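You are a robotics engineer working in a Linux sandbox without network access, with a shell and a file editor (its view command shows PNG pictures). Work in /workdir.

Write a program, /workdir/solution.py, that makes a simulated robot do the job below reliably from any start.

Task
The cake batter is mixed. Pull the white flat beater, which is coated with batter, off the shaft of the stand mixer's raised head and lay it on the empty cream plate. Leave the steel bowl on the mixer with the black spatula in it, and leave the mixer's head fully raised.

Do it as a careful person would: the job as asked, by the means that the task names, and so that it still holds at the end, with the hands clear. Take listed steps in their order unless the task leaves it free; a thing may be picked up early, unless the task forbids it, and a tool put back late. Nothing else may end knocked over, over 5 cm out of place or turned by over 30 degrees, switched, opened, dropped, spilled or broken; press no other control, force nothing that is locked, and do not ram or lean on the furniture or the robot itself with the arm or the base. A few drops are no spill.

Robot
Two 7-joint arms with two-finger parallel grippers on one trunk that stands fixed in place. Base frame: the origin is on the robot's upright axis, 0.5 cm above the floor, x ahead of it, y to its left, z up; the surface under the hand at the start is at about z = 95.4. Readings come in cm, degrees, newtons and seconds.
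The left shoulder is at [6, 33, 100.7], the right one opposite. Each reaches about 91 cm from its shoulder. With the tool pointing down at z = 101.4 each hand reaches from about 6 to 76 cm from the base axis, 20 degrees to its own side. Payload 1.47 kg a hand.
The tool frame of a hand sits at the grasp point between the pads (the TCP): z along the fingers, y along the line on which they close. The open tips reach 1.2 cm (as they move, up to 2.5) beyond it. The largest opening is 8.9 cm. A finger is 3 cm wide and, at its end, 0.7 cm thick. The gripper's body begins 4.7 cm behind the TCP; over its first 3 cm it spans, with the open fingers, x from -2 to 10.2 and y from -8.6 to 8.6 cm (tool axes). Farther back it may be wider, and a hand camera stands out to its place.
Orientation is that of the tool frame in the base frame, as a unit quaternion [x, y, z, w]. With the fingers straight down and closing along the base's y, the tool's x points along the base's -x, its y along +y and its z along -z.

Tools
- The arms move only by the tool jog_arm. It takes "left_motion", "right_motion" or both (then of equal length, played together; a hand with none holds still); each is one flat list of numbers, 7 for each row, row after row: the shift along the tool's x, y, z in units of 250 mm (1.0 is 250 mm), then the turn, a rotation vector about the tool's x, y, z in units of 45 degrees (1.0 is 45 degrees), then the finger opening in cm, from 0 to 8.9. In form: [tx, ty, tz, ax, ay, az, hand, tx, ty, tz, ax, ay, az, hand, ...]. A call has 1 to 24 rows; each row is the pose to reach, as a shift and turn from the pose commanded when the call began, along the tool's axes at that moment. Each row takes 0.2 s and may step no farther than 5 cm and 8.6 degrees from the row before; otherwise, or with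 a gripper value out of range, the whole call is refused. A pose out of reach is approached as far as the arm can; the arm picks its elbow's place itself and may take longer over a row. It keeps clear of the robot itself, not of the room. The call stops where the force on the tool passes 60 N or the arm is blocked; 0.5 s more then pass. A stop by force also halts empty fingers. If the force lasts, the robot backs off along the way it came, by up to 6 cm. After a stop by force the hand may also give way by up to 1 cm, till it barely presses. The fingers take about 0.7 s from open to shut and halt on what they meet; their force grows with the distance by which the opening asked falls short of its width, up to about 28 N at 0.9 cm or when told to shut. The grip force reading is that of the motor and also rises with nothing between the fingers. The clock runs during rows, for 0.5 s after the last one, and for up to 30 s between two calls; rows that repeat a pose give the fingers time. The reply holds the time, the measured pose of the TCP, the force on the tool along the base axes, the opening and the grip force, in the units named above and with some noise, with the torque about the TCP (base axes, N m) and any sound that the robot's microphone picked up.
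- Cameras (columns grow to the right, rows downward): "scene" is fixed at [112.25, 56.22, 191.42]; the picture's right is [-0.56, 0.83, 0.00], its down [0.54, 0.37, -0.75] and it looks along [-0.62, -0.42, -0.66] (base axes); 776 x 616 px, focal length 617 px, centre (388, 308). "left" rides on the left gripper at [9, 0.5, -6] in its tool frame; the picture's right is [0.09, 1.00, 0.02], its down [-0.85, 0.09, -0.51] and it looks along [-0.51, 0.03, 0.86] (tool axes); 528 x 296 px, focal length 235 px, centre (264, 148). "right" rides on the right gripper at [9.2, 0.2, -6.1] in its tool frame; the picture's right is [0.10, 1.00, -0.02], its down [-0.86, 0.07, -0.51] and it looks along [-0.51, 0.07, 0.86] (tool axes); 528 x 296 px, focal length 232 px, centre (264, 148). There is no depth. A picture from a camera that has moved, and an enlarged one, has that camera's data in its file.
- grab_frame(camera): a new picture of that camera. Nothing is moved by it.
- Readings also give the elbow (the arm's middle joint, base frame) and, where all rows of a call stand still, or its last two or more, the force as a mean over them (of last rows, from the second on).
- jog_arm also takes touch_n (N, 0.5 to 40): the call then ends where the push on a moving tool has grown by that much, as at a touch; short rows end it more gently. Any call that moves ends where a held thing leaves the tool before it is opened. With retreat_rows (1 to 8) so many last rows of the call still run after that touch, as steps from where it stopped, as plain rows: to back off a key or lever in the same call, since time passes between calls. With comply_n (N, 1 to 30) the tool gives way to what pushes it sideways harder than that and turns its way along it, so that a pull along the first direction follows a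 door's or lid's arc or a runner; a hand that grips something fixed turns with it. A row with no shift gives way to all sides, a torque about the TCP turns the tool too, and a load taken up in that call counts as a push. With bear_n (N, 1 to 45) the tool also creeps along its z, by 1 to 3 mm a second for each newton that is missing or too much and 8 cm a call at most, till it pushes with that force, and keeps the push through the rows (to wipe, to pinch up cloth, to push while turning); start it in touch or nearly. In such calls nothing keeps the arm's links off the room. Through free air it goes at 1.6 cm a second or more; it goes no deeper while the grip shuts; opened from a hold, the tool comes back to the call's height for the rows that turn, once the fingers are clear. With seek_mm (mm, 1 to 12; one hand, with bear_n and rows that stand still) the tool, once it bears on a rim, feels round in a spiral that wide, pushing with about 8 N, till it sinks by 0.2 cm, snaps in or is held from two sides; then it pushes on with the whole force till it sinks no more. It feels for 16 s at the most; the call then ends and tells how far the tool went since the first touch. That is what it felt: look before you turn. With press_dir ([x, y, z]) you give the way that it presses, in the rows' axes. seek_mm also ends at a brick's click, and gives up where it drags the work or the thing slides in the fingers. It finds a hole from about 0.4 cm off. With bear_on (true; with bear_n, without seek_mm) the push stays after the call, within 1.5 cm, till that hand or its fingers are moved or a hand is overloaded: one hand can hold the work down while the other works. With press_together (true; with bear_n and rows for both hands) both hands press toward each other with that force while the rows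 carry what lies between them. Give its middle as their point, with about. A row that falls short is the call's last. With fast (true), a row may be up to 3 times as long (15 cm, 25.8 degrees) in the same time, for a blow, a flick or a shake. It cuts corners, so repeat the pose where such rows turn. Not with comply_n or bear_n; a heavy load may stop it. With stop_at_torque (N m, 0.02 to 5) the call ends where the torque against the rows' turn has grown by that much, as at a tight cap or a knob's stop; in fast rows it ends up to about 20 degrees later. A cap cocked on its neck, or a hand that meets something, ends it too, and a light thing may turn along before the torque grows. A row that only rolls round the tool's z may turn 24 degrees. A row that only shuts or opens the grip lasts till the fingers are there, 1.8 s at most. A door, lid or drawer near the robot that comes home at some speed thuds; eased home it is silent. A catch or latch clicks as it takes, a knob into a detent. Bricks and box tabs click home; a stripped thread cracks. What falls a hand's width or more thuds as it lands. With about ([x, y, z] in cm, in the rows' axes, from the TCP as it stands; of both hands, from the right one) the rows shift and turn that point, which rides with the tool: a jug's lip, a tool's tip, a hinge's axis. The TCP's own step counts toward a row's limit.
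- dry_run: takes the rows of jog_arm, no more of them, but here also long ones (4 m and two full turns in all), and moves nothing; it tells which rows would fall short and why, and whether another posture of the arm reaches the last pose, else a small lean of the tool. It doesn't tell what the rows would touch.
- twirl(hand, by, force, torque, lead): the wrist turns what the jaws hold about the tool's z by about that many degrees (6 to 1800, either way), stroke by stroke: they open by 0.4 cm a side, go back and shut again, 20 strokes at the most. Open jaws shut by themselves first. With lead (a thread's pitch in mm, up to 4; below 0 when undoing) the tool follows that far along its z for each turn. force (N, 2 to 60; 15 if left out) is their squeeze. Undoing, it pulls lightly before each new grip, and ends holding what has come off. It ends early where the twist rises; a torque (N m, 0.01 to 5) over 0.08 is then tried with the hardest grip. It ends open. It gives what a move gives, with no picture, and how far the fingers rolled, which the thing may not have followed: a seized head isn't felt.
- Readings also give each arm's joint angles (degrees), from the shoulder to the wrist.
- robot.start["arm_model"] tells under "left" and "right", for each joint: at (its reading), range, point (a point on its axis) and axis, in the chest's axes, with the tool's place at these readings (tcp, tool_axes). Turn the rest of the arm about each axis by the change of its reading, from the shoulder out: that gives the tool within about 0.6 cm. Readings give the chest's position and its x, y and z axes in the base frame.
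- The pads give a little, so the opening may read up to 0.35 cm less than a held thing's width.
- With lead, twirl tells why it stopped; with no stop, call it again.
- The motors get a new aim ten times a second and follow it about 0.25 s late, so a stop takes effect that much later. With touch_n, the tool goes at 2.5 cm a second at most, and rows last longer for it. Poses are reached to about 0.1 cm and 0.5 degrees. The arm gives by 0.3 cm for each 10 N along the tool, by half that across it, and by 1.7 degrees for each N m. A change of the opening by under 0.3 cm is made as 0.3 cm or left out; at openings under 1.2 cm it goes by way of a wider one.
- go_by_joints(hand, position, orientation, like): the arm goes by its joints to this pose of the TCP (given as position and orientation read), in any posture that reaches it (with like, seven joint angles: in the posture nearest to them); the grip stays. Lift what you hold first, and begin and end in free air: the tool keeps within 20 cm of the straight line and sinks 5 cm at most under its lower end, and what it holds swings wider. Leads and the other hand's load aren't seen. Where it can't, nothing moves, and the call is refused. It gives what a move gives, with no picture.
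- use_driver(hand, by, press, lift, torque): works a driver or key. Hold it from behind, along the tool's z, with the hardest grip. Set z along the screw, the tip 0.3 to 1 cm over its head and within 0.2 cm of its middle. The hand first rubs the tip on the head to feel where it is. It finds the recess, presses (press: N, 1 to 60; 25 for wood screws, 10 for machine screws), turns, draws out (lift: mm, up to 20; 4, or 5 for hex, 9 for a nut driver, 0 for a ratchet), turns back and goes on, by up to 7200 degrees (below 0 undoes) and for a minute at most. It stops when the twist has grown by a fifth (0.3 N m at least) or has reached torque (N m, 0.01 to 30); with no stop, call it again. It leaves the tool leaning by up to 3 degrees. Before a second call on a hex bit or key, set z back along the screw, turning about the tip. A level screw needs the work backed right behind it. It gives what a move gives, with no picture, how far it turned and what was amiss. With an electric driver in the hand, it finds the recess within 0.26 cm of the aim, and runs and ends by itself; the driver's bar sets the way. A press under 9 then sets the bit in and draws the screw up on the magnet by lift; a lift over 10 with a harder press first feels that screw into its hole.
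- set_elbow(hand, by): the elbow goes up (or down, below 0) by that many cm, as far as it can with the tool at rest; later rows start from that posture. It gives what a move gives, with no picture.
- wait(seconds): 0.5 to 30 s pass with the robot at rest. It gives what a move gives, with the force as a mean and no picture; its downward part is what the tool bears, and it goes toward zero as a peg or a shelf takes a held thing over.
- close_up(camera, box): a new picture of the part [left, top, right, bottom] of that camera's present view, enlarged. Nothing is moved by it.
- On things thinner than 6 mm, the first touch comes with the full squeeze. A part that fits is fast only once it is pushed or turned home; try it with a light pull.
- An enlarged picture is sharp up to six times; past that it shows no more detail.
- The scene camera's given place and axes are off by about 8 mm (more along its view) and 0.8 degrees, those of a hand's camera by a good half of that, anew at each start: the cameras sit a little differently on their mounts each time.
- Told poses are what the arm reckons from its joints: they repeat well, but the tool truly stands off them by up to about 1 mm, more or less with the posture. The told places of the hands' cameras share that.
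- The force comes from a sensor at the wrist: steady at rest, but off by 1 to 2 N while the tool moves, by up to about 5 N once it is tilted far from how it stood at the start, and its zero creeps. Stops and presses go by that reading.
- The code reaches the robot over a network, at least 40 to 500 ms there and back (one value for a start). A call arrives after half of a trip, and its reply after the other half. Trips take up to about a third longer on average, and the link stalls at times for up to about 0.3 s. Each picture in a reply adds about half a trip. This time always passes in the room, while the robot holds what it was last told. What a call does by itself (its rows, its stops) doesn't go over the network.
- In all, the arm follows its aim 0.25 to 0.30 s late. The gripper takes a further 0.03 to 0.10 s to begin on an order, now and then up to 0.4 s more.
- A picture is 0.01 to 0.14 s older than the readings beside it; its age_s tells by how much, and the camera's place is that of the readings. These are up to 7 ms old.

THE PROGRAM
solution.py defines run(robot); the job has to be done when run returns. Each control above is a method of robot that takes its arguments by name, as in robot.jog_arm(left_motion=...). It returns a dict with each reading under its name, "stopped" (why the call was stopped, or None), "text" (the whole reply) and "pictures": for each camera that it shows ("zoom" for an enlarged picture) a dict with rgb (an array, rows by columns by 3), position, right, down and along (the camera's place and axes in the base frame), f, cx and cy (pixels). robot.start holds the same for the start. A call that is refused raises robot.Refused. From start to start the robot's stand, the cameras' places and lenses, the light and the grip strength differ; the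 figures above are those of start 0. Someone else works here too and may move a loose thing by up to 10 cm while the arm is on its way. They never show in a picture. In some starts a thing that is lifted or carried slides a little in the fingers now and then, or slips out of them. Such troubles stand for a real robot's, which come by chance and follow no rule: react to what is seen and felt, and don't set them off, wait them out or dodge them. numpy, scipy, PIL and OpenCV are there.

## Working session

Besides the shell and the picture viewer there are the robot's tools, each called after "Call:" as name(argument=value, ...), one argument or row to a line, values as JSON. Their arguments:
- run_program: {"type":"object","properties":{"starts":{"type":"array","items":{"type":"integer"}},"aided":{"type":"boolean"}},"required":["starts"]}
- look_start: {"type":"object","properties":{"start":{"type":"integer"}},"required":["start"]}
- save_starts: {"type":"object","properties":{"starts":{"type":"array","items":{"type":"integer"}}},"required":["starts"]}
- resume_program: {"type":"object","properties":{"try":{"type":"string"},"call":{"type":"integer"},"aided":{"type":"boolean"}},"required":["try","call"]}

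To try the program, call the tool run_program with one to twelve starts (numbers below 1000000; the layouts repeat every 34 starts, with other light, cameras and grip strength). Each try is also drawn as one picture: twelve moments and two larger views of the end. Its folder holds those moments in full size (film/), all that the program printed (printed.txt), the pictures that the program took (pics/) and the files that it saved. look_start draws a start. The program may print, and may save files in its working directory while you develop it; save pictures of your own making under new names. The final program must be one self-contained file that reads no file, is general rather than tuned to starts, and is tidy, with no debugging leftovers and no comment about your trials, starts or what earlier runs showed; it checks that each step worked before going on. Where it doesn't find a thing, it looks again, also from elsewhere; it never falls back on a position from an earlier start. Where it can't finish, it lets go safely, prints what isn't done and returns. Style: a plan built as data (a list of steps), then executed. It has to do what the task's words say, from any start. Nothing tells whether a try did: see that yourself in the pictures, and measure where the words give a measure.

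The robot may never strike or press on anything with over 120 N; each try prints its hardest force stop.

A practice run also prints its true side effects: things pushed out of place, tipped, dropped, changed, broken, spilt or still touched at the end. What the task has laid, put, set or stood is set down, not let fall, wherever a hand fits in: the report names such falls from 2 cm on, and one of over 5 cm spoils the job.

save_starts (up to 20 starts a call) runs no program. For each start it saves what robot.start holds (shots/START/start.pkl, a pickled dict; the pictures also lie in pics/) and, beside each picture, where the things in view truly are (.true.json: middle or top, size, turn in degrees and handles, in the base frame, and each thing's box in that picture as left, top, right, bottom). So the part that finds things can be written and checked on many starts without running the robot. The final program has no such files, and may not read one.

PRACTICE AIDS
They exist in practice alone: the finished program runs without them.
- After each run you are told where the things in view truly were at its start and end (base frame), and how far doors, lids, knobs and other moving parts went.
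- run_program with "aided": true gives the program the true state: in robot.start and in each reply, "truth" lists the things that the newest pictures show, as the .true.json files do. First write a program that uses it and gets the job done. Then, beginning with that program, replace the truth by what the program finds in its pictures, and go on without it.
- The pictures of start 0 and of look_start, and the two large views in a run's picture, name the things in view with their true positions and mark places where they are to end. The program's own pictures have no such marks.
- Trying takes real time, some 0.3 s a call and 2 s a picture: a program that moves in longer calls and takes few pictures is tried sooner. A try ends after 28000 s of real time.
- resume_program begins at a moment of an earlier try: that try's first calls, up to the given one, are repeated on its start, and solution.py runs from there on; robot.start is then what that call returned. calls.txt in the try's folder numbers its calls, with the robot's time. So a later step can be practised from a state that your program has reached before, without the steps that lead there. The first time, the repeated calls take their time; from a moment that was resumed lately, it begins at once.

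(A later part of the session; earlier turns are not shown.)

View /tmp/inhand_048.png

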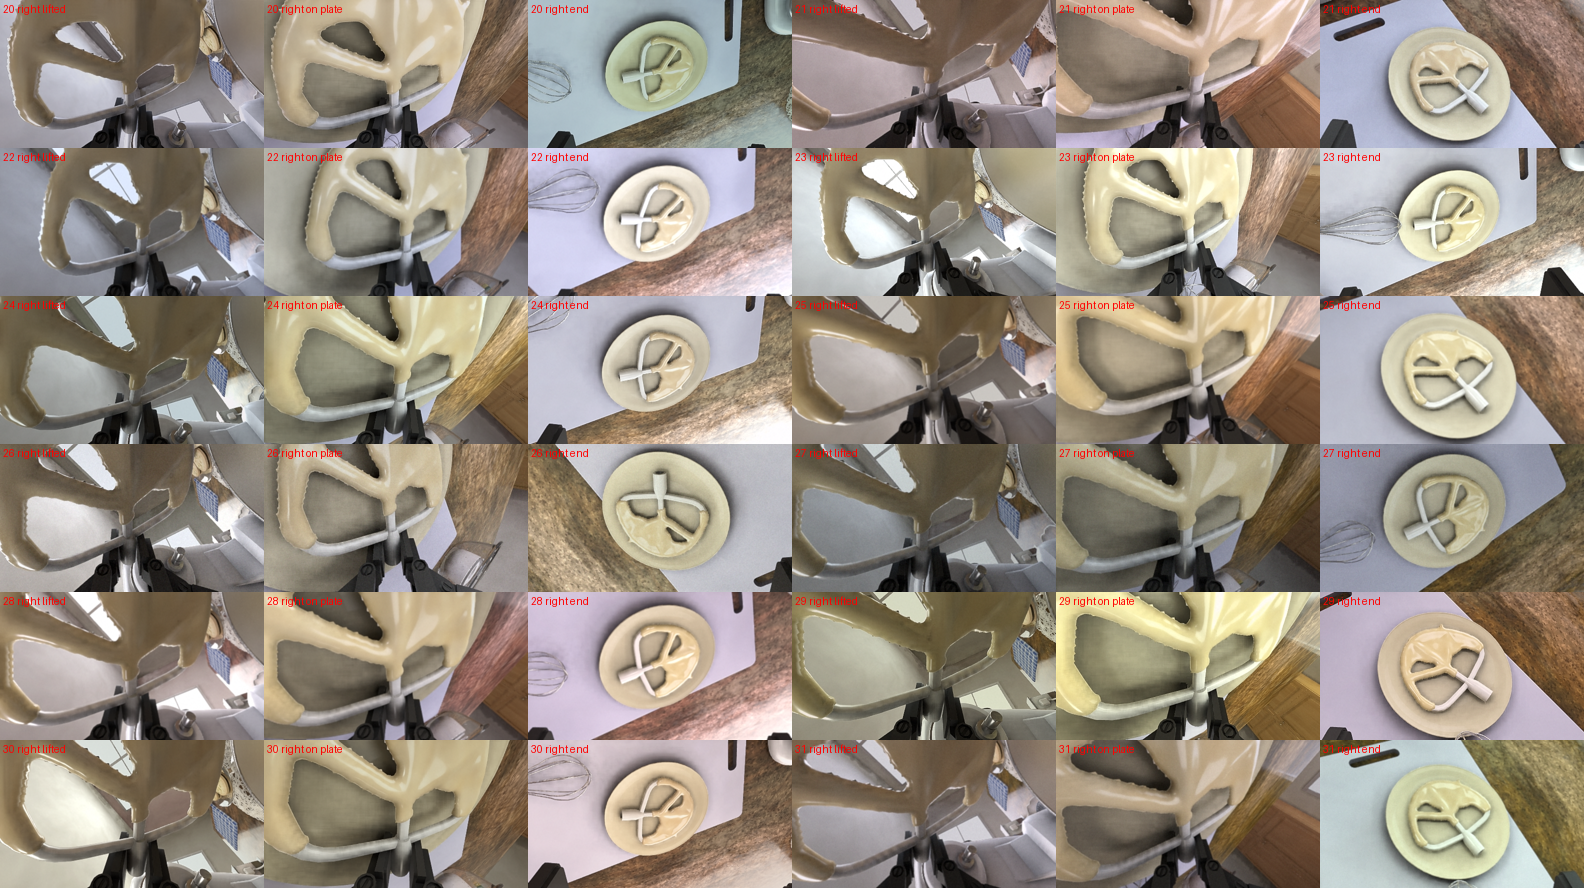

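Call:
run_program(
  starts=[3402,3436,3470,3431,3400,3403,3405,3409,3413,3417,3432,3433],
  aided=false,
)

```text
start 3402: the program ran to its end; ended at 193 s after 120 calls; force stops 0; side effects: none; picture: runs/049_start3402/film.png
truly, at the start (base frame, cm): flat beater middle [76.1, 27.4, 126.0], turned 50.0 degrees; cream side plate middle [80.6, -9.0, 98.3], turned 51.0 degrees; vanilla bottle cap middle [54.9, -62.6, 114.7], turned 176.0 degrees; vanilla bottle middle [54.9, -62.6, 105.6], turned 176.0 degrees; wire whisk middle [66.1, -33.9, 98.8], turned 114.0 degrees
truly, at the end (base frame, cm): flat beater middle [80.2, -10.1, 98.9], turned -78.0 degrees; cream side plate middle [80.6, -9.0, 98.3], turned 51.0 degrees; rubber spatula middle [73.4, 19.6, 113.5], turned -109.0 degrees; plastic chopping board middle [72.7, -14.5, 96.7], turned 85.0 degrees; wire whisk middle [66.1, -33.9, 98.8], turned 114.0 degrees; steel mixing bowl middle [76.1, 26.0, 108.6], turned 84.0 degrees; beater shaft middle [75.9, 34.3, 130.5], turned to -2.5 degrees (shut 0.0, open 360.0); mixer gear hub middle [75.9, 35.3, 133.0], turned to -1.0 degrees (shut 0.0, open 360.0)
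truly, parts that move: mixer gear hub turns from 0 (shut) to 360 (open) degrees: 0 at the start, -1.6 to 0.1 on the way, -1 at the end; beater shaft turns from 0 (shut) to 360 (open) degrees: 0 at the start, -3.9 to 0.2 on the way, -2.5 at the end; mixer head turns from 0 (shut) to 57 (open) degrees: 57 at the start, 56.8 to 57 on the way, 57 at the end; mixer speed dial turns from 0 (shut) to 180 (open) degrees: 0 at the start, 0 to 0 on the way, 0 at the end
done: the beater lies on the plate

start 3436: the program ran to its end; ended at 157 s after 124 calls; force stops 0; side effects: none; picture: runs/049_start3436/film.png
truly, at the start (base frame, cm): flat beater middle [76.1, 27.4, 126.0], turned 50.0 degrees; cream side plate middle [80.6, -9.0, 98.3], turned 51.0 degrees; vanilla bottle cap middle [54.9, -62.6, 114.7], turned 176.0 degrees; vanilla bottle middle [54.9, -62.6, 105.6], turned 176.0 degrees; wire whisk middle [66.1, -33.9, 98.8], turned 114.0 degrees
truly, at the end (base frame, cm): flat beater middle [80.8, -9.3, 98.6], turned -58.0 degrees; cream side plate middle [80.6, -9.0, 98.3], turned 50.0 degrees; rubber spatula middle [73.4, 19.6, 113.5], turned -109.0 degrees; plastic chopping board middle [72.7, -14.5, 96.7], turned 85.0 degrees; vanilla bottle cap middle [54.9, -62.6, 114.7], turned 176.0 degrees; wire whisk middle [66.1, -33.9, 98.8], turned 114.0 degrees; steel mixing bowl middle [76.1, 26.0, 108.6], turned 84.0 degrees; beater shaft middle [75.9, 34.3, 130.5], turned to 0.1 degrees (shut 0.0, open 360.0); mixer gear hub middle [75.9, 35.3, 133.0], turned to 0.1 degrees (shut 0.0, open 360.0); vanilla bottle middle [54.9, -62.6, 105.6], turned 176.0 degrees
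truly, parts that move: mixer gear hub turns from 0 (shut) to 360 (open) degrees: 0 at the start, -0.6 to 0.4 on the way, 0.1 at the end; beater shaft turns from 0 (shut) to 360 (open) degrees: 0 at the start, -1.3 to 0.9 on the way, 0.1 at the end; mixer head turns from 0 (shut) to 57 (open) degrees: 57 at the start, 56.8 to 57 on the way, 57 at the end; mixer speed dial turns from 0 (shut) to 180 (open) degrees: 0 at the start, 0 to 0 on the way, 0 at the end
done: the beater lies on the plate

start 3470: the program ran to its end; ended at 213 s after 181 calls; force stops 0; side effects: whisk was pushed out of place; picture: runs/049_start3470/film.png
truly, at the start (base frame, cm): flat beater middle [76.1, 27.4, 126.0], turned 50.0 degrees; cream side plate middle [80.6, -9.0, 98.3], turned 51.0 degrees; vanilla bottle cap middle [54.9, -62.6, 114.7], turned 176.0 degrees; vanilla bottle middle [54.9, -62.6, 105.6], turned 176.0 degrees; wire whisk middle [69.9, -31.2, 99.0], turned 69.0 degrees
truly, at the end (base frame, cm): flat beater middle [77.0, -16.3, 99.7], turned -35.0 degrees; cream side plate middle [81.8, -9.1, 98.3], turned 52.0 degrees; plastic chopping board middle [72.7, -14.5, 96.7], turned 85.0 degrees; rubber spatula middle [73.4, 19.6, 113.5], turned -109.0 degrees; vanilla bottle cap middle [54.9, -62.6, 114.7], turned 176.0 degrees; steel mixing bowl middle [76.1, 26.0, 108.6], turned 84.0 degrees; wire whisk middle [73.6, -37.0, 98.7], turned 47.0 degrees; vanilla bottle middle [54.9, -62.6, 105.6], turned 176.0 degrees
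truly, parts that move: mixer gear hub turns from 0 (shut) to 360 (open) degrees: 0 at the start, -0.9 to 0.6 on the way, 0.6 at the end; beater shaft turns from 0 (shut) to 360 (open) degrees: 0 at the start, -2.3 to 1.3 on the way, 1.3 at the end; mixer head turns from 0 (shut) to 57 (open) degrees: 57 at the start, 56.8 to 57 on the way, 57 at the end; mixer speed dial turns from 0 (shut) to 180 (open) degrees: 0 at the start, 0 to 0 on the way, 0 at the end
could not lower it onto the plate: the plate was not felt where it was seen
could not lower it onto the plate: the plate was not felt where it was seen
could not see it lie on the plate: the beater is not well on the plate
could not choose a grip on it: the beater is out of reach
could not choose a grip on it: the beater is out of reach
could not choose a grip on it: the beater is out of reach
could not choose a grip on it: the beater is out of reach
could not choose a grip on it: the beater is out of reach
not done: the beater is not well on the plate

start 3431: the program ran to its end; ended at 170 s after 125 calls; force stops 0; side effects: none; picture: runs/049_start3431/film.png
truly, at the start (base frame, cm): flat beater middle [65.8, 18.5, 123.9], turned 50.0 degrees; cream side plate middle [70.2, -17.2, 96.8], turned 140.0 degrees; ring biscuit middle [59.4, 64.5, 113.3], turned 11.0 degrees; ring biscuit middle [58.9, 69.5, 112.6], turned -10.0 degrees; ring biscuit middle [62.1, 61.1, 112.7], turned 48.0 degrees; mixer head middle [65.3, 36.8, 127.1], turned to 57.0 degrees (shut 0.0, open 57.0); ring biscuit middle [59.0, 65.1, 109.4], turned -147.0 degrees; ring biscuit middle [61.1, 65.7, 111.2], turned 71.0 degrees; glass jar lid middle [68.1, 67.9, 132.6], turned 83.0 degrees; ring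 biscuit middle [61.3, 70.4, 111.8], turned 134.0 degrees; ring biscuit middle [64.4, 61.4, 111.3], turned 113.0 degrees; ring biscuit middle [64.2, 65.8, 113.1], turned 79.0 degrees; ring biscuit middle [62.9, 60.3, 108.8], turned -121.0 degrees; ring biscuit middle [61.8, 67.9, 110.0], turned 49.0 degrees
truly, at the end (base frame, cm): flat beater middle [70.4, -17.1, 97.1], turned -12.0 degrees; cream side plate middle [70.2, -17.2, 96.8], turned 140.0 degrees; mixer gear hub middle [65.6, 26.2, 130.7], turned to -0.2 degrees (shut 0.0, open 360.0); beater shaft middle [65.6, 25.2, 128.2], turned to -0.6 degrees (shut 0.0, open 360.0); mixer head middle [65.3, 36.8, 127.1], turned to 57.0 degrees (shut 0.0, open 57.0); wire whisk middle [59.8, -38.5, 97.5], turned 69.0 degrees; mixer speed dial middle [72.6, 37.8, 128.9], turned to 0.0 degrees (shut 0.0, open 180.0); plastic chopping board middle [62.5, -22.5, 95.2], turned 85.0 degrees; rubber spatula middle [63.2, 10.9, 111.6], turned -109.0 degrees
truly, parts that move: mixer head turns from 0 (shut) to 57 (open) degrees: 57 at the start, 57 to 57 on the way, 57 at the end; mixer gear hub turns from 0 (shut) to 360 (open) degrees: -0 at the start, -0.2 to 1.2 on the way, -0.2 at the end; beater shaft turns from 0 (shut) to 360 (open) degrees: -0 at the start, -0.6 to 2.8 on the way, -0.6 at the end; mixer speed dial turns from 0 (shut) to 180 (open) degrees: 0 at the start, 0 to 0 on the way, 0 at the end
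done: the beater lies on the plate

start 3400: the program ran to its end; ended at 152 s after 123 calls; force stops 0; side effects: none; picture: runs/049_start3400/film.png
truly, at the start (base frame, cm): flat beater middle [63.8, 20.5, 125.2], turned 52.0 degrees; cream side plate middle [73.4, -16.1, 97.6], turned -33.0 degrees; mixer head middle [62.5, 39.1, 128.5], turned to 57.0 degrees (shut 0.0, open 57.0); beater shaft middle [63.3, 27.3, 129.6], turned to 0.0 degrees (shut 0.0, open 360.0); mixer gear hub middle [63.2, 28.3, 132.1], turned to 0.0 degrees (shut 0.0, open 360.0); mixer speed dial middle [69.8, 40.3, 130.3], turned to 0.0 degrees (shut 0.0, open 180.0); stand mixer middle [63.1, 28.8, 107.5], turned 94.0 degrees; rubber spatula middle [61.4, 12.5, 112.7], turned -107.0 degrees; steel mixing bowl middle [63.9, 19.1, 107.9], turned 86.0 degrees; striped dish cloth middle [48.0, 52.0, 95.7], its own corners [[54.9, 44.0, 95.5], [55.0, 44.6, 95.7], [54.7, 44.7, 95.8], [54.2, 44.3, 96.0]], 26% lying open; ring biscuit middle [62.8, 61.2, 111.4], turned -149.0 degrees; ring biscuit middle [59.1, 64.5, 112.0], turned 51.0 degrees; ring biscuit middle [59.9, 63.8, 108.4], turned -119.0 degrees; ring biscuit middle [63.3, 63.7, 112.1], turned 88.0 degrees; ring biscuit middle [56.5, 67.5, 112.6], turned 13.0 degrees; ring biscuit middle [61.2, 64.8, 110.7], turned 116.0 degrees
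truly, at the end (base frame, cm): flat beater middle [73.6, -15.9, 97.9], turned 0.0 degrees; cream side plate middle [73.3, -16.0, 97.6], turned -33.0 degrees; mixer gear hub middle [63.2, 28.3, 132.1], turned to 3.4 degrees (shut 0.0, open 360.0); beater shaft middle [63.2, 27.3, 129.6], turned to 8.1 degrees (shut 0.0, open 360.0); mixer head middle [62.5, 39.1, 128.5], turned to 57.0 degrees (shut 0.0, open 57.0); mixer speed dial middle [69.8, 40.4, 130.3], turned to 0.0 degrees (shut 0.0, open 180.0); plastic chopping board middle [62.2, -21.3, 96.0], turned 87.0 degrees; wire whisk middle [64.2, -40.1, 98.2], turned 80.0 degrees; vanilla bottle middle [44.3, -61.0, 104.8], turned 82.0 degrees; rubber spatula middle [61.4, 12.6, 112.7], turned -107.0 degrees
truly, parts that move: mixer head turns from 0 (shut) to 57 (open) degrees: 57 at the start, 57 to 57 on the way, 57 at the end; beater shaft turns from 0 (shut) to 360 (open) degrees: 0 at the start, 0 to 9.3 on the way, 8.1 at the end; mixer gear hub turns from 0 (shut) to 360 (open) degrees: 0 at the start, 0 to 3.9 on the way, 3.4 at the end; mixer speed dial turns from 0 (shut) to 180 (open) degrees: 0 at the start, 0 to 0 on the way, 0 at the end
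done: the beater lies on the plate

start 3403: the program ran to its end; ended at 222 s after 130 calls; force stops 0; side effects: none; picture: runs/049_start3403/film.png
truly, at the start (base frame, cm): flat beater middle [64.0, 19.9, 126.4], turned 57.0 degrees; cream side plate middle [73.2, -15.4, 98.8], turned 95.0 degrees; mixer head middle [61.1, 38.4, 129.7], turned to 57.0 degrees (shut 0.0, open 57.0); beater shaft middle [63.0, 26.7, 130.8], turned to 0.0 degrees (shut 0.0, open 360.0); mixer gear hub middle [62.8, 27.7, 133.4], turned to 0.0 degrees (shut 0.0, open 360.0); mixer speed dial middle [68.4, 40.3, 131.5], turned to 0.0 degrees (shut 0.0, open 180.0); stand mixer middle [62.6, 28.2, 108.7], turned 99.0 degrees; rubber spatula middle [62.3, 11.8, 113.9], turned -102.0 degrees; steel mixing bowl middle [64.2, 18.5, 109.1], turned 91.0 degrees; striped dish cloth middle [45.6, 50.1, 96.8], its own corners [[53.1, 42.7, 96.6], [53.2, 43.3, 96.8], [52.9, 43.4, 97.0], [52.4, 42.9, 97.2]], 26% lying open; ring biscuit middle [59.2, 59.4, 114.2], turned -144.0 degrees; ring biscuit middle [54.9, 62.7, 114.8], turned 55.0 degrees; ring biscuit middle [55.8, 61.9, 110.9], turned -114.0 degrees; ring biscuit middle [59.6, 62.1, 115.0], turned 93.0 degrees; ring biscuit middle [57.1, 63.2, 113.4], turned 121.0 degrees; ring biscuit middle [51.8, 65.7, 115.5], turned 18.0 degrees
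truly, at the end (base frame, cm): flat beater middle [72.9, -15.2, 99.1], turned -28.0 degrees; cream side plate middle [73.2, -15.4, 98.8], turned 95.0 degrees; mixer gear hub middle [62.8, 27.7, 133.4], turned to 1.4 degrees (shut 0.0, open 360.0); beater shaft middle [62.9, 26.7, 130.8], turned to 3.4 degrees (shut 0.0, open 360.0); mixer head middle [61.1, 38.4, 129.7], turned to 57.0 degrees (shut 0.0, open 57.0); plastic chopping board middle [66.0, -22.0, 97.1], turned 92.0 degrees; rubber spatula middle [62.3, 11.9, 113.9], turned -102.0 degrees; mixer speed dial middle [68.4, 40.3, 131.5], turned to 0.0 degrees (shut 0.0, open 180.0); steel mixing bowl middle [64.2, 18.5, 109.1], turned 91.0 degrees; wire whisk middle [63.0, -43.0, 99.5], turned 36.0 degrees
truly, parts that move: mixer head turns from 0 (shut) to 57 (open) degrees: 57 at the start, 57 to 57 on the way, 57 at the end; beater shaft turns from 0 (shut) to 360 (open) degrees: 0 at the start, 0 to 5 on the way, 3.4 at the end; mixer gear hub turns from 0 (shut) to 360 (open) degrees: 0 at the start, 0 to 2.1 on the way, 1.4 at the end; mixer speed dial turns from 0 (shut) to 180 (open) degrees: 0 at the start, 0 to 0 on the way, 0 at the end
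done: the beater lies on the plate

start 3405: the program ran to its end; ended at 157 s after 125 calls; force stops 0; side effects: none; picture: runs/049_start3405/film.png
truly, at the start (base frame, cm): flat beater middle [59.4, 6.0, 112.5], turned 49.0 degrees; cream side plate middle [62.7, -26.6, 88.0], turned 99.0 degrees; ring biscuit middle [53.9, 47.9, 103.0], turned 10.0 degrees; ring biscuit middle [53.4, 52.4, 102.3], turned -10.0 degrees; glass jar lid middle [61.8, 50.9, 120.6], turned 83.0 degrees; ring biscuit middle [54.9, 56.8, 102.2], turned -131.0 degrees; ring biscuit middle [53.5, 48.4, 99.4], turned -147.0 degrees; ring biscuit middle [56.1, 54.8, 102.7], turned 87.0 degrees; ring biscuit middle [55.4, 49.0, 101.1], turned 71.0 degrees; ring biscuit middle [55.7, 53.2, 101.6], turned 134.0 degrees; ring biscuit middle [56.3, 44.8, 102.4], turned 48.0 degrees; ring biscuit middle [54.1, 53.9, 98.7], turned 166.0 degrees; ring biscuit middle [58.3, 49.0, 102.7], turned 79.0 degrees; ring biscuit middle [60.0, 49.6, 103.8], turned 105.0 degrees; ring biscuit middle [58.4, 45.0, 101.2], turned 113.0 degrees; ring biscuit middle [58.9, 51.1, 100.9], turned 99.0 degrees
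truly, at the end (base frame, cm): flat beater middle [63.4, -26.7, 88.4], turned -11.0 degrees; cream side plate middle [62.7, -26.6, 88.0], turned 99.0 degrees; mixer gear hub middle [59.2, 13.0, 118.8], turned to 1.3 degrees (shut 0.0, open 360.0); beater shaft middle [59.2, 12.1, 116.5], turned to 3.1 degrees (shut 0.0, open 360.0); mixer head middle [59.0, 22.6, 115.5], turned to 57.0 degrees (shut 0.0, open 57.0); mixer speed dial middle [65.7, 23.5, 117.1], turned to 0.0 degrees (shut 0.0, open 180.0); plastic chopping board middle [56.1, -31.3, 86.5], turned 84.0 degrees; wire whisk middle [53.5, -46.2, 88.6], turned 68.0 degrees; rubber spatula middle [56.9, -1.0, 101.4], turned -110.0 degrees; steel mixing bowl middle [59.4, 4.7, 97.1], turned 83.0 degrees
truly, parts that move: mixer head turns from 0 (shut) to 57 (open) degrees: 57 at the start, 57 to 57 on the way, 57 at the end; mixer gear hub turns from 0 (shut) to 360 (open) degrees: -0 at the start, -0.5 to 1.5 on the way, 1.3 at the end; mixer speed dial turns from 0 (shut) to 180 (open) degrees: 0 at the start, 0 to 0 on the way, 0 at the end; beater shaft turns from 0 (shut) to 360 (open) degrees: -0 at the start, -1.3 to 3.5 on the way, 3.1 at the end
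done: the beater lies on the plate

start 3409: the program ran to its end; ended at 144 s after 114 calls; force stops 0; side effects: none; picture: runs/049_start3409/film.png
truly, at the start (base frame, cm): flat beater middle [51.8, 22.3, 112.4], turned 63.0 degrees; cream side plate middle [65.0, -7.9, 87.9], turned -147.0 degrees; mixer gear hub middle [50.0, 29.0, 118.7], turned to 0.0 degrees (shut 0.0, open 360.0); beater shaft middle [50.3, 28.2, 116.4], turned to 0.0 degrees (shut 0.0, open 360.0); mixer head middle [47.6, 38.3, 115.4], turned to 57.0 degrees (shut 0.0, open 57.0); rubber spatula middle [51.1, 14.9, 101.4], turned -96.0 degrees; mixer speed dial middle [53.8, 40.7, 117.0], turned to 0.0 degrees (shut 0.0, open 180.0); steel mixing bowl middle [52.2, 21.1, 97.1], turned 97.0 degrees
truly, at the end (base frame, cm): flat beater middle [65.2, -7.9, 88.2], turned -11.0 degrees; cream side plate middle [65.0, -7.9, 87.9], turned -147.0 degrees; mixer gear hub middle [50.0, 29.1, 118.7], turned to 1.0 degrees (shut 0.0, open 360.0); beater shaft middle [50.2, 28.2, 116.4], turned to 2.4 degrees (shut 0.0, open 360.0); mixer head middle [47.6, 38.3, 115.4], turned to 57.0 degrees (shut 0.0, open 57.0); mixer speed dial middle [53.8, 40.7, 117.0], turned to 0.0 degrees (shut 0.0, open 180.0); plastic chopping board middle [57.4, -14.5, 86.5], turned 98.0 degrees; rubber spatula middle [51.1, 15.0, 101.3], turned -96.0 degrees; wire whisk middle [56.1, -32.2, 88.4], turned 84.0 degrees
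truly, parts that move: mixer gear hub turns from 0 (shut) to 360 (open) degrees: 0 at the start, -0.5 to 1.2 on the way, 1 at the end; beater shaft turns from 0 (shut) to 360 (open) degrees: 0 at the start, -1.1 to 2.9 on the way, 2.4 at the end; mixer head turns from 0 (shut) to 57 (open) degrees: 57 at the start, 57 to 57 on the way, 57 at the end; mixer speed dial turns from 0 (shut) to 180 (open) degrees: 0 at the start, 0 to 0 on the way, 0 at the end
done: the beater lies on the plate

start 3413: the program ran to its end; ended at 159 s after 111 calls; force stops 0; side effects: none; picture: runs/049_start3413/film.png
truly, at the start (base frame, cm): flat beater middle [50.9, 16.7, 116.8], turned 57.0 degrees; cream side plate middle [62.6, -16.2, 91.2], turned 36.0 degrees; glass jar lid middle [47.7, 63.4, 122.4], turned 90.0 degrees; ring biscuit middle [40.6, 59.6, 105.5], turned 18.0 degrees; ring biscuit middle [39.6, 63.8, 104.9], turned -3.0 degrees; ring biscuit middle [43.2, 56.9, 104.9], turned 55.0 degrees; ring biscuit middle [41.9, 60.8, 103.6], turned 78.0 degrees; ring biscuit middle [44.6, 61.2, 105.3], turned 86.0 degrees; ring biscuit middle [40.1, 60.1, 102.1], turned -139.0 degrees; mixer head middle [48.3, 33.8, 119.8], turned to 57.0 degrees (shut 0.0, open 57.0); ring biscuit middle [47.6, 57.9, 106.4], turned 86.0 degrees; ring biscuit middle [46.1, 62.0, 106.3], turned 112.0 degrees; ring biscuit middle [41.8, 66.4, 105.2], turned 94.0 degrees; ring biscuit middle [41.6, 64.9, 104.1], turned 141.0 degrees; ring biscuit middle [45.2, 57.4, 103.7], turned 120.0 degrees; ring biscuit middle [47.3, 56.4, 105.1], turned 92.0 degrees
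truly, at the end (base frame, cm): flat beater middle [63.1, -16.3, 91.6], turned -13.0 degrees; cream side plate middle [62.6, -16.1, 91.2], turned 36.0 degrees; mixer gear hub middle [49.8, 23.9, 123.2], turned to 0.9 degrees (shut 0.0, open 360.0); beater shaft middle [49.9, 23.0, 120.9], turned to 2.1 degrees (shut 0.0, open 360.0); plastic chopping board middle [52.4, -22.1, 89.7], turned 92.0 degrees; mixer head middle [48.3, 33.8, 119.8], turned to 57.0 degrees (shut 0.0, open 57.0); wire whisk middle [45.5, -39.9, 91.7], turned 82.0 degrees; mixer speed dial middle [55.1, 35.5, 121.5], turned to 0.0 degrees (shut 0.0, open 180.0); rubber spatula middle [49.3, 9.2, 105.1], turned -102.0 degrees; steel mixing bowl middle [51.1, 15.4, 100.7], turned 90.0 degrees
truly, parts that move: mixer head turns from 0 (shut) to 57 (open) degrees: 57 at the start, 57 to 57 on the way, 57 at the end; mixer gear hub turns from 0 (shut) to 360 (open) degrees: 0 at the start, -0.2 to 1.1 on the way, 0.9 at the end; mixer speed dial turns from 0 (shut) to 180 (open) degrees: 0 at the start, 0 to 0 on the way, 0 at the end; beater shaft turns from 0 (shut) to 360 (open) degrees: 0 at the start, -0.4 to 2.6 on the way, 2.1 at the end
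done: the beater lies on the plate

start 3417: the program ran to its end; ended at 143 s after 120 calls; force stops 0; side effects: none; picture: runs/049_start3417/film.png
truly, at the start (base frame, cm): flat beater middle [51.9, 14.0, 113.3], turned 55.0 degrees; cream side plate middle [61.5, -17.2, 88.3], turned -141.0 degrees; glass jar lid middle [50.2, 59.7, 119.9], turned 88.0 degrees; ring biscuit middle [42.8, 56.1, 102.8], turned 16.0 degrees; ring biscuit middle [42.0, 60.4, 102.2], turned -5.0 degrees; ring biscuit middle [45.4, 53.3, 102.3], turned 53.0 degrees; ring biscuit middle [44.2, 57.3, 101.0], turned 76.0 degrees; ring biscuit middle [44.3, 62.9, 102.6], turned 92.0 degrees; ring biscuit middle [47.0, 57.5, 102.6], turned 84.0 degrees; ring biscuit middle [44.1, 61.4, 101.5], turned 139.0 degrees; ring biscuit middle [48.5, 58.4, 103.7], turned 110.0 degrees; ring biscuit middle [43.0, 64.8, 102.1], turned -125.0 degrees; ring biscuit middle [42.4, 56.6, 99.4], turned -141.0 degrees; mixer head middle [50.0, 30.8, 116.3], turned to 57.0 degrees (shut 0.0, open 57.0); ring biscuit middle [49.9, 54.1, 103.8], turned 84.0 degrees; ring biscuit middle [47.4, 53.7, 101.1], turned 118.0 degrees
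truly, at the end (base frame, cm): flat beater middle [61.8, -17.3, 88.6], turned -28.0 degrees; cream side plate middle [61.5, -17.2, 88.3], turned -141.0 degrees; mixer gear hub middle [51.1, 21.1, 119.7], turned to 0.3 degrees (shut 0.0, open 360.0); beater shaft middle [51.2, 20.2, 117.4], turned to 0.8 degrees (shut 0.0, open 360.0); plastic chopping board middle [52.2, -23.9, 86.9], turned 90.0 degrees; mixer head middle [50.0, 30.9, 116.3], turned to 57.0 degrees (shut 0.0, open 57.0); wire whisk middle [47.3, -40.6, 89.0], turned 89.0 degrees; mixer speed dial middle [56.6, 32.3, 117.9], turned to 0.0 degrees (shut 0.0, open 180.0); rubber spatula middle [50.1, 6.8, 102.0], turned -104.0 degrees; steel mixing bowl middle [52.0, 12.8, 97.6], turned 89.0 degrees; glass mixing bowl middle [65.3, -55.1, 91.1], turned 41.0 degrees; small prep bowl middle [65.6, -54.8, 90.7], turned 41.0 degrees; deep prep bowl middle [65.7, -54.7, 90.2], turned 41.0 degrees; vanilla bottle cap middle [37.4, -65.4, 102.0], turned 157.0 degrees
truly, parts that move: mixer head turns from 0 (shut) to 57 (open) degrees: 57 at the start, 57 to 57 on the way, 57 at the end; mixer speed dial turns from 0 (shut) to 180 (open) degrees: 0 at the start, 0 to 0 on the way, 0 at the end; mixer gear hub turns from 0 (shut) to 360 (open) degrees: -0 at the start, -0.1 to 0.4 on the way, 0.3 at the end; beater shaft turns from 0 (shut) to 360 (open) degrees: -0 at the start, -0.3 to 0.9 on the way, 0.8 at the end
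done: the beater lies on the plate

start 3432: the program ran to its end; ended at 149 s after 112 calls; force stops 0; side effects: none; picture: runs/049_start3432/film.png
truly, at the start (base frame, cm): flat beater middle [57.9, 7.8, 112.5], turned 51.0 degrees; cream side plate middle [64.5, -28.3, 87.7], turned -179.0 degrees; glass jar lid middle [59.2, 53.2, 118.5], turned 85.0 degrees; ring biscuit middle [51.8, 50.2, 101.8], turned 12.0 degrees; ring biscuit middle [51.2, 54.4, 101.2], turned -9.0 degrees; ring biscuit middle [54.2, 47.3, 101.2], turned 49.0 degrees; ring biscuit middle [53.7, 56.8, 101.6], turned 89.0 degrees; ring biscuit middle [52.5, 58.6, 101.1], turned -129.0 degrees; ring biscuit middle [53.2, 51.3, 100.0], turned 72.0 degrees; ring biscuit middle [51.4, 50.7, 98.4], turned -145.0 degrees; ring biscuit middle [53.3, 55.3, 100.5], turned 136.0 degrees; ring biscuit middle [55.9, 51.3, 101.6], turned 81.0 degrees; ring biscuit middle [57.5, 52.0, 102.6], turned 107.0 degrees; ring biscuit middle [51.8, 55.9, 97.7], turned 168.0 degrees; ring biscuit middle [58.5, 47.8, 102.7], turned 81.0 degrees; ring biscuit middle [56.1, 47.5, 100.1], turned 115.0 degrees
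truly, at the end (base frame, cm): flat beater middle [64.9, -28.4, 87.9], turned -46.0 degrees; cream side plate middle [64.6, -28.3, 87.7], turned -179.0 degrees; mixer gear hub middle [57.5, 14.9, 118.8], turned to 0.6 degrees (shut 0.0, open 360.0); beater shaft middle [57.6, 13.9, 116.5], turned to 1.4 degrees (shut 0.0, open 360.0); mixer head middle [57.0, 24.6, 115.5], turned to 57.0 degrees (shut 0.0, open 57.0); mixer speed dial middle [63.7, 25.6, 117.1], turned to 0.0 degrees (shut 0.0, open 180.0); plastic chopping board middle [55.7, -29.9, 86.2], turned 86.0 degrees; wire whisk middle [50.4, -44.8, 88.3], turned 91.0 degrees; rubber spatula middle [55.6, 0.7, 101.3], turned -108.0 degrees; steel mixing bowl middle [57.9, 6.5, 96.9], turned 85.0 degrees
truly, parts that move: mixer head turns from 0 (shut) to 57 (open) degrees: 57 at the start, 57 to 57 on the way, 57 at the end; mixer speed dial turns from 0 (shut) to 180 (open) degrees: 0 at the start, 0 to 0 on the way, 0 at the end; mixer gear hub turns from 0 (shut) to 360 (open) degrees: 0 at the start, -0.6 to 0.6 on the way, 0.6 at the end; beater shaft turns from 0 (shut) to 360 (open) degrees: 0 at the start, -1.4 to 1.4 on the way, 1.4 at the end
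done: the beater lies on the plate

start 3433: the program ran to its end; ended at 164 s after 126 calls; force stops 0; side effects: none; picture: runs/049_start3433/film.png
truly, at the start (base frame, cm): flat beater middle [67.6, 20.9, 128.6], turned 50.0 degrees; cream side plate middle [73.4, -15.2, 100.3], turned 12.0 degrees; mixer head middle [67.0, 39.9, 132.0], turned to 57.0 degrees (shut 0.0, open 57.0); beater shaft middle [67.4, 27.9, 133.1], turned to -0.0 degrees (shut 0.0, open 360.0); mixer gear hub middle [67.4, 28.9, 135.7], turned to -0.0 degrees (shut 0.0, open 360.0); striped dish cloth middle [52.7, 53.8, 98.4], its own corners [[59.4, 45.3, 98.2], [59.6, 45.9, 98.3], [59.3, 46.0, 98.5], [58.7, 45.6, 98.7]], 26% lying open; rubber spatula middle [64.9, 12.8, 115.8], turned -109.0 degrees; wire whisk middle [63.2, -41.7, 100.8], turned 75.0 degrees; stand mixer middle [67.3, 29.4, 110.5], turned 92.0 degrees; steel mixing bowl middle [67.7, 19.4, 110.9], turned 84.0 degrees; plastic chopping board middle [64.4, -21.9, 98.7], turned 85.0 degrees; vanilla bottle cap middle [55.5, -67.5, 117.0], turned 149.0 degrees; mixer speed dial middle [74.6, 41.0, 133.8], turned to -0.0 degrees (shut 0.0, open 180.0); vanilla bottle middle [55.5, -67.5, 107.7], turned 149.0 degrees
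truly, at the end (base frame, cm): flat beater middle [73.6, -15.4, 100.6], turned -76.0 degrees; cream side plate middle [73.4, -15.2, 100.3], turned 11.0 degrees; rubber spatula middle [64.9, 12.8, 115.8], turned -109.0 degrees; plastic chopping board middle [64.4, -21.9, 98.7], turned 85.0 degrees; wire whisk middle [63.2, -41.7, 100.8], turned 75.0 degrees; steel mixing bowl middle [67.7, 19.4, 110.9], turned 84.0 degrees; beater shaft middle [67.4, 27.9, 133.1], turned to 2.2 degrees (shut 0.0, open 360.0); mixer gear hub middle [67.4, 28.9, 135.7], turned to 0.9 degrees (shut 0.0, open 360.0); vanilla bottle middle [55.5, -67.5, 107.7], turned 149.0 degrees
truly, parts that move: mixer head turns from 0 (shut) to 57 (open) degrees: 57 at the start, 56.8 to 57 on the way, 57 at the end; beater shaft turns from 0 (shut) to 360 (open) degrees: -0 at the start, -2.4 to 2.2 on the way, 2.2 at the end; mixer gear hub turns from 0 (shut) to 360 (open) degrees: -0 at the start, -1 to 0.9 on the way, 0.9 at the end; mixer speed dial turns from 0 (shut) to 180 (open) degrees: -0 at the start, -0 to -0 on the way, 0 at the end
done: the beater lies on the plate
```

View /workdir/runs/049_start3470/film.png

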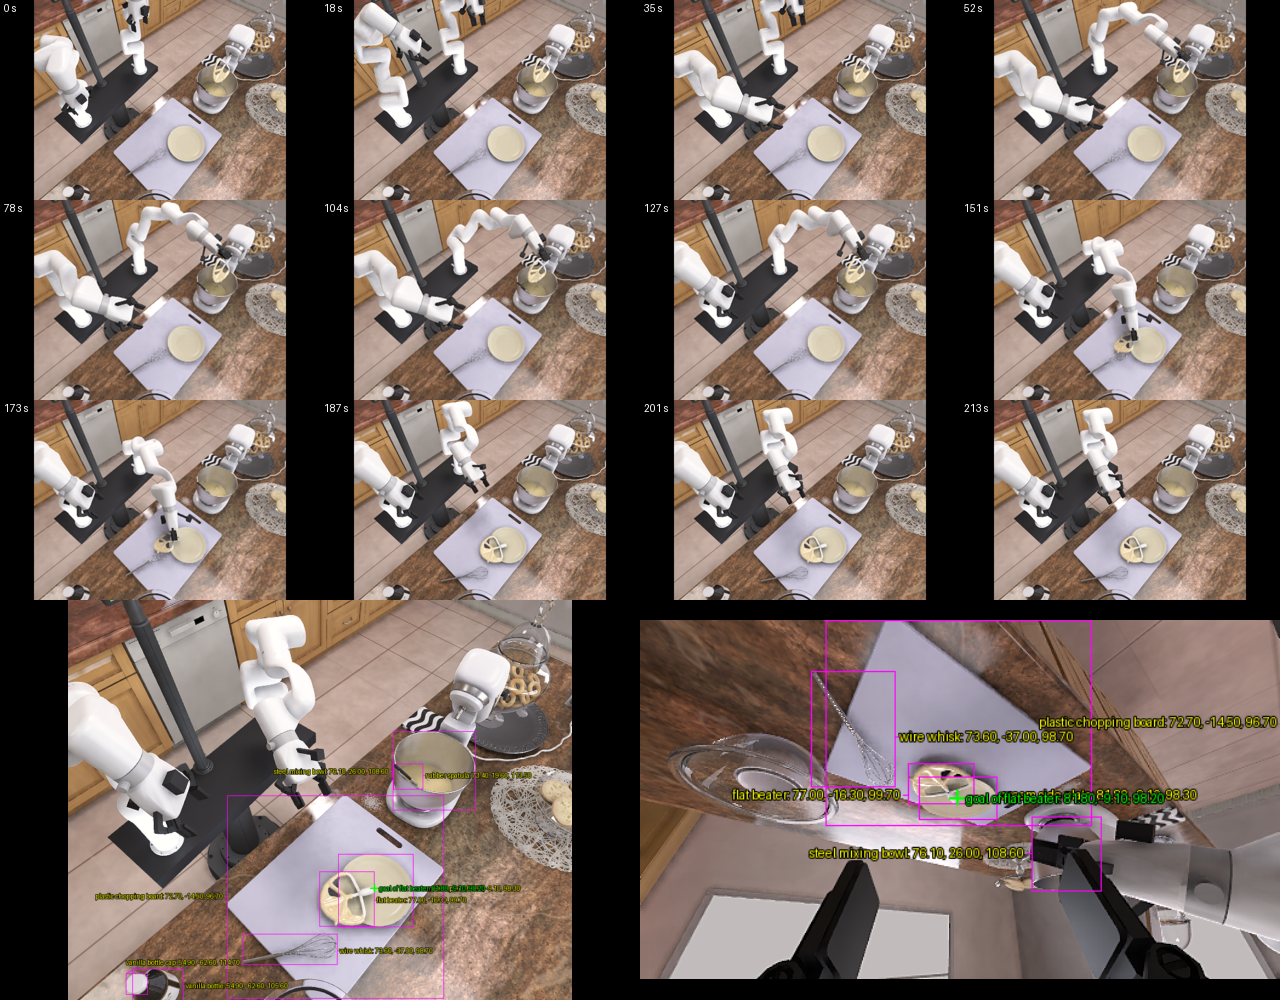

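```bash
cd /workdir; awk '{printf "%s:%s:%s ",$1,$2,$4}' runs/049_start3470/calls.txt | cut -c1200-; echo; ls runs/049_start3470/pics | grep png | tr '\n' ' '; cat dev/wrap.py; cat dev/lg.sh
```

```text
m 70:94.5:jog_arm 71:96.1:jog_arm 72:97.8:jog_arm 73:99.4:jog_arm 74:101.1:jog_arm 75:103.5:jog_arm 76:105.2:jog_arm 77:107.7:jog_arm 78:110.1:jog_arm 79:113.4:jog_arm 80:113.5:grab_frame 81:113.7:grab_frame 82:113.9:close_up 83:116.9:go_by_joints 84:118.2:go_by_joints 85:119.5:go_by_joints 86:120.9:go_by_joints 87:122.2:go_by_joints 88:123.5:go_by_joints 89:124.9:go_by_joints 90:126.2:go_by_joints 91:127.3:wait 92:128.8:go_by_joints 93:130.1:go_by_joints 94:131.4:go_by_joints 95:133.4:go_by_joints 96:134.7:go_by_joints 97:136.2:go_by_joints 98:138.2:go_by_joints 99:139.5:go_by_joints 100:140.6:wait 101:140.8:grab_frame 102:140.9:grab_frame 103:141.1:close_up 104:142.7:grab_frame 105:142.9:grab_frame 106:143.1:grab_frame 107:146.3:jog_arm 108:148.2:jog_arm 109:149.9:jog_arm 110:151.2:jog_arm 111:152.7:jog_arm 112:154.3:jog_arm 113:154.4:grab_frame 114:154.6:grab_frame 115:154.8:close_up 116:157.3:go_by_joints 117:158.4:wait 118:159.5:go_by_joints 119:160.6:wait 120:160.7:grab_frame 121:160.9:grab_frame 122:161.1:close_up 123:162.6:grab_frame 124:162.8:grab_frame 125:162.9:grab_frame 126:167.4:jog_arm 127:168.7:jog_arm 128:170.0:jog_arm 129:171.3:jog_arm 130:172.6:jog_arm 131:174.4:jog_arm 132:176.2:jog_arm 133:177.8:go_by_joints 134:179.0:go_by_joints 135:180.2:go_by_joints 136:181.4:go_by_joints 137:182.5:wait 138:182.7:grab_frame 139:182.8:grab_frame 140:183.0:close_up 141:185.4:go_by_joints 142:186.5:wait 143:186.6:grab_frame 144:186.8:grab_frame 145:189.2:grab_frame 146:189.4:close_up 147:189.6:grab_frame 148:189.8:close_up 149:190.7:grab_frame 150:190.9:grab_frame 151:191.1:grab_frame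 152:194.3:go_by_joints 153:195.4:wait 154:195.5:grab_frame 155:195.7:close_up 156:195.9:grab_frame 157:196.1:close_up 158:199.1:go_by_joints 159:200.2:wait 160:200.3:grab_frame 161:200.5:close_up 162:200.7:grab_frame 163:200.9:close_up 164:203.2:go_by_joints 165:204.3:wait 166:204.4:grab_frame 167:204.6:close_up 168:204.8:grab_frame 169:204.9:close_up 170:207.3:go_by_joints 171:208.4:wait 172:208.5:grab_frame 173:208.7:close_up 174:208.9:grab_frame 175:209.1:close_up 176:211.4:go_by_joints 177:212.5:wait 178:212.6:grab_frame 179:212.8:close_up 180:212.9:grab_frame 181:213.2:close_up 

000_left.png 000_right.png 000_scene.png 004_right.png 010_left.png 011_left.png 012_right.png 013_scene.png 014_left.png 016_zoom.png 017_right.png 018_zoom.png 019_scene.png 020_zoom.png 032_right.png 033_left.png 034_right.png 035_scene.png 036_scene.png 043_left.png 044_left.png 048_left.png 096_left.png 097_scene.png 098_zoom.png 120_left.png 121_scene.png 122_zoom.png 123_left.png 124_right.png 125_scene.png 133_left.png 134_scene.png 135_zoom.png 140_left.png 141_scene.png 142_zoom.png 143_left.png 144_right.png 145_scene.png 160_left.png 161_scene.png 162_zoom.png 165_left.png 166_scene.png 167_left.png 168_zoom.png 169_scene.png 170_zoom.png 171_left.png 172_right.png 173_scene.png 176_left.png 177_zoom.png 178_scene.png 179_zoom.png 182_left.png 183_zoom.png 184_scene.png 185_zoom.png 188_left.png 189_zoom.png 190_scene.png 191_zoom.png 194_left.png 195_zoom.png 196_scene.png 197_zoom.png 200_left.png 201_zoom.png 202_scene.png 203_zoom.png 

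# ======== dev logging
import pickle, time
DEV = dict(T={}, fits=[], log=open('dev_log.txt', 'w'), step='')
def dlog(*a):
    print(*a, file=DEV['log'], flush=True)
np.set_printoptions(precision=2, suppress=True, linewidth=200)
_call = Link.call
def call(self, control, **a):
    try: r = _call(self, control, **a)
    except Trouble as e:
        dlog('   REFUSED', e, a.get('like')); raise
    DEV['n'] = DEV.get('n', 0) + 1
    for t in r.get('truth') or []: DEV['T'][t['name']] = t
    h = a.get('hand') or ('left' if 'left_motion' in a else 'right' if 'right_motion' in a else None)
    extra = [x[:60] for x in r['text'].split('\n') if not x.startswith(('left_', 'right_', 'chest', 't:', 'left joints', 'right joints')) and 'of its own' not in x]
    DEV.setdefault('calls', []).append((DEV['step'], control, a, {k: v for k, v in r.items() if k not in ('pictures',)}))
    now = {t['name']: t for t in r.get('truth') or []}
    job = DEV.get('job')
    if job is not None and h == job.taker.name and 'flat beater' in now:
        P = job.taker.pose; c = apply(np.linalg.inv(P), now['flat beater']['centre'])
        if length(c) < 12: extra = ['IN', c.round(1), 'g', (-P[2, :3]).round(1)] + extra
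    for nm, t in now.items():
        c0 = DEV.setdefault('c0', {}).setdefault((nm, tuple(t.get('size', ()))), t['centre'])
        if not any(w in nm for w in ('beater', 'biscuit', 'cookie')) and length(np.subtract(c0, t['centre'])) > 0.6:
            dlog('  TROUBLE? MOVED', nm, c0, t['centre'], 't', r['t']); DEV['c0'][nm, tuple(t.get('size', ()))] = t['centre']
    for nm in ('beater shaft', 'mixer head'):
        if nm in now and now[nm]['now'] != DEV.get(nm): DEV[nm] = now[nm]['now']; extra = [nm.split()[1].upper(), DEV[nm]] + extra
    if control == 'go_by_joints':
        d = np.abs(np.array(r[h + '_joint angles']) - a['like']).max()
        dlog('   .', DEV['n'], 'JUMP' if d > 15 else 'hop', h, '%.0f' % d, np.round(a['like']), r[h + '_position'], r[h + '_gripper_width'], *extra)
    elif control == 'jog_arm' and ('pull' in DEV['step'] or 'ease' in DEV['step']):
        R = job.mixer.head.frame[:3, :3]; DEV.setdefault('p0', np.array(r[h + '_position']))
        dlog('   ', DEV['n'], 'PULL d', (r[h + '_position'] - DEV['p0']) @ R, 'F', ((r[h + '_contact_force'] - job.rest[:3]) @ R).round(1), 'M', r[h + '_moment'] @ R, 'w', r[h + '_gripper_width'], *extra)
    elif control == 'jog_arm':
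        dlog('   ', DEV['n'], h[0], r[h + '_position'], 'F', r[h + '_contact_force'], 'M', r[h + '_moment'], 'w', r[h + '_gripper_width'], r[h + '_grip_force'], *extra)
    elif extra and control == 'wait': dlog('   wait', *extra)
    return r
Link.call = call
_best_fit = best_fit
def best_fit(outline, views, guesses, spread, tolerances, about=None):
    r = _best_fit(outline, views, guesses, spread, tolerances, about)
    import sys
    return record(sys._getframe(1).f_code.co_name, views, r, guesses, about)
def record(who, views, r, guesses, about):
    T = DEV['T']; err = ''
    if 'mixer' in who and 'flat beater' in T:
        m = Mixer(r[0], r[1]); b = T['flat beater']
        err = (m.head.frame[:3, :3].T @ (m.seated.middle() - b['centre']), 'hd %.1f' % (np.degrees(np.arctan2(r[0][1, 0], r[0][0, 0])) - b['yaw'] + 48), 's %.3f' % (r[1] / b['size'][2] * 15.03))
    elif 'plate' in who:
        err = (r[0][:3, 3],)
        if 'cream side plate' in T:
            p = T['cream side plate']; err = (r[0][:3, 3] - [*p['centre'][:2], p['foot_top_z'][1]], 's %.3f' % (r[1] / p['size'][0] * 21))
    elif who == 'calibrate': err = (r[0][:3, 3],)
    elif who == 'align': err = ((r[0] - guesses[0][0])[:3, 3],)
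    elif 'head' not in who:
        F = r[0]; err = (Beater(F, r[1]).middle(), 'n', F[:3, 0])
        if 'flat beater' in T:
            b = T['flat beater']
            err = (F[:3, :3].T @ (Beater(F, r[1]).middle() - b['centre']), 'tilt %.1f' % (np.degrees(np.arccos(-F[2, 1])) - b['tilt']), 'yaw %.1f' % ((np.degrees(np.arctan2(-F[1, 2], -F[0, 2])) - b['yaw'] + 180) % 360 - 180))
    dlog('  FIT', who, r[2], *err)
    DEV['fits'].append(dict(who=who, step=DEV['step'], views=[dict(rgb=v.rgb, slack=v.slack, f=v.f, centre=v.centre, frame=v.frame) for v in views], result=r, T=dict(T), guesses=guesses, about=about, taker=DEV['job'].taker.name, readings={k: v for k, v in DEV['job'].link.readings.items() if k not in ('pictures', 'truth')}))
    return r
def logged(name, step):
    def f(job, *a, **k):
        DEV['step'] = name; DEV['job'] = job; t = time.process_time(); dlog('STEP', name, 't', job.link.readings['t'])
        try: return step(job, *a, **k)
        except Trouble as e:
            dlog('  TROUBLE', e); raise
        finally:
            dlog('  cpu %.1f' % (time.process_time() - t), job.grip if 'grip' in name else '')
    return f
PLAN = [s._replace(action=logged(s.name, s.action)) for s in PLAN]
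_mh = Job.measure_held
def mh(self):
    DEV['seen'] = []; before = self.taker.held
    _mh(self)
    h = self.taker.held; b = h.moved(self.taker.pose)
    record('measure_held', DEV['seen'], (b.frame, b.scale, np.array([v.match(beater_outline(0.7), b.frame[None], b.scale, 0.25)[0] for v in DEV['seen']])), [(before.frame, before.scale)], None)
    dlog('  FIT   pitch %.0f roll %.0f' % (-np.degrees(np.arctan2(-h.frame[2, 1], -h.frame[0, 1])), np.degrees(np.arcsin(-h.frame[1, 0]))), 'grip at', apply(np.linalg.inv(h.frame), GRIP_AHEAD * Z))
Job.measure_held = mh
PLAN = [s._replace(action=logged(s.name, mh)) if 'is held' in s.name else s for s in PLAN]
_look = Camera.look
def look(self, *a, **k):
    v = _look(self, *a, **k); DEV.setdefault('seen', []).append(v); return v
Camera.look = look
_run = run
def run(robot):
    try: _run(robot)
    finally: pickle.dump(DEV['fits'], open('fits.pkl', 'wb')); pickle.dump(DEV.get('calls'), open('calls.pkl', 'wb'))
#!/bin/sh
sed -n "/STEP $2/,/STEP ${3:-zzz}/p" /workdir/runs/$1/dev_log.txt | grep -E "IN|SHAFT|HEAD|STEP|FIT|PULL|TROUBLE|JUMP|cpu.*\("| sed -E '/PULL/s/ IN .*\]//; /PULL/!s/ M \[[^]]*\]//; s/hop (right|left) ([0-9]+) \[[^]]*\]/hop \2/' | cut -c1-140
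```

```bash
cd /workdir && python - <<'EOF'
from PIL import Image, ImageDraw
d='runs/049_start3470/pics/'
n=['096_left','098_zoom','120_left','122_zoom','133_left','135_zoom','140_left','142_zoom','160_left','162_zoom','165_left','170_zoom']
W,H=400,280
s=Image.new('RGB',(W*4,H*3))
for k,x in enumerate(n):
    im=Image.open(d+x+'.png').convert('RGB'); im.thumbnail((W,H)); ImageDraw.Draw(im).text((3,3),x,fill=(255,0,0)); s.paste(im,(k%4*W,k//4*H))
s.save('/tmp/f3470.png')
EOF
```

```text
(no output)
```

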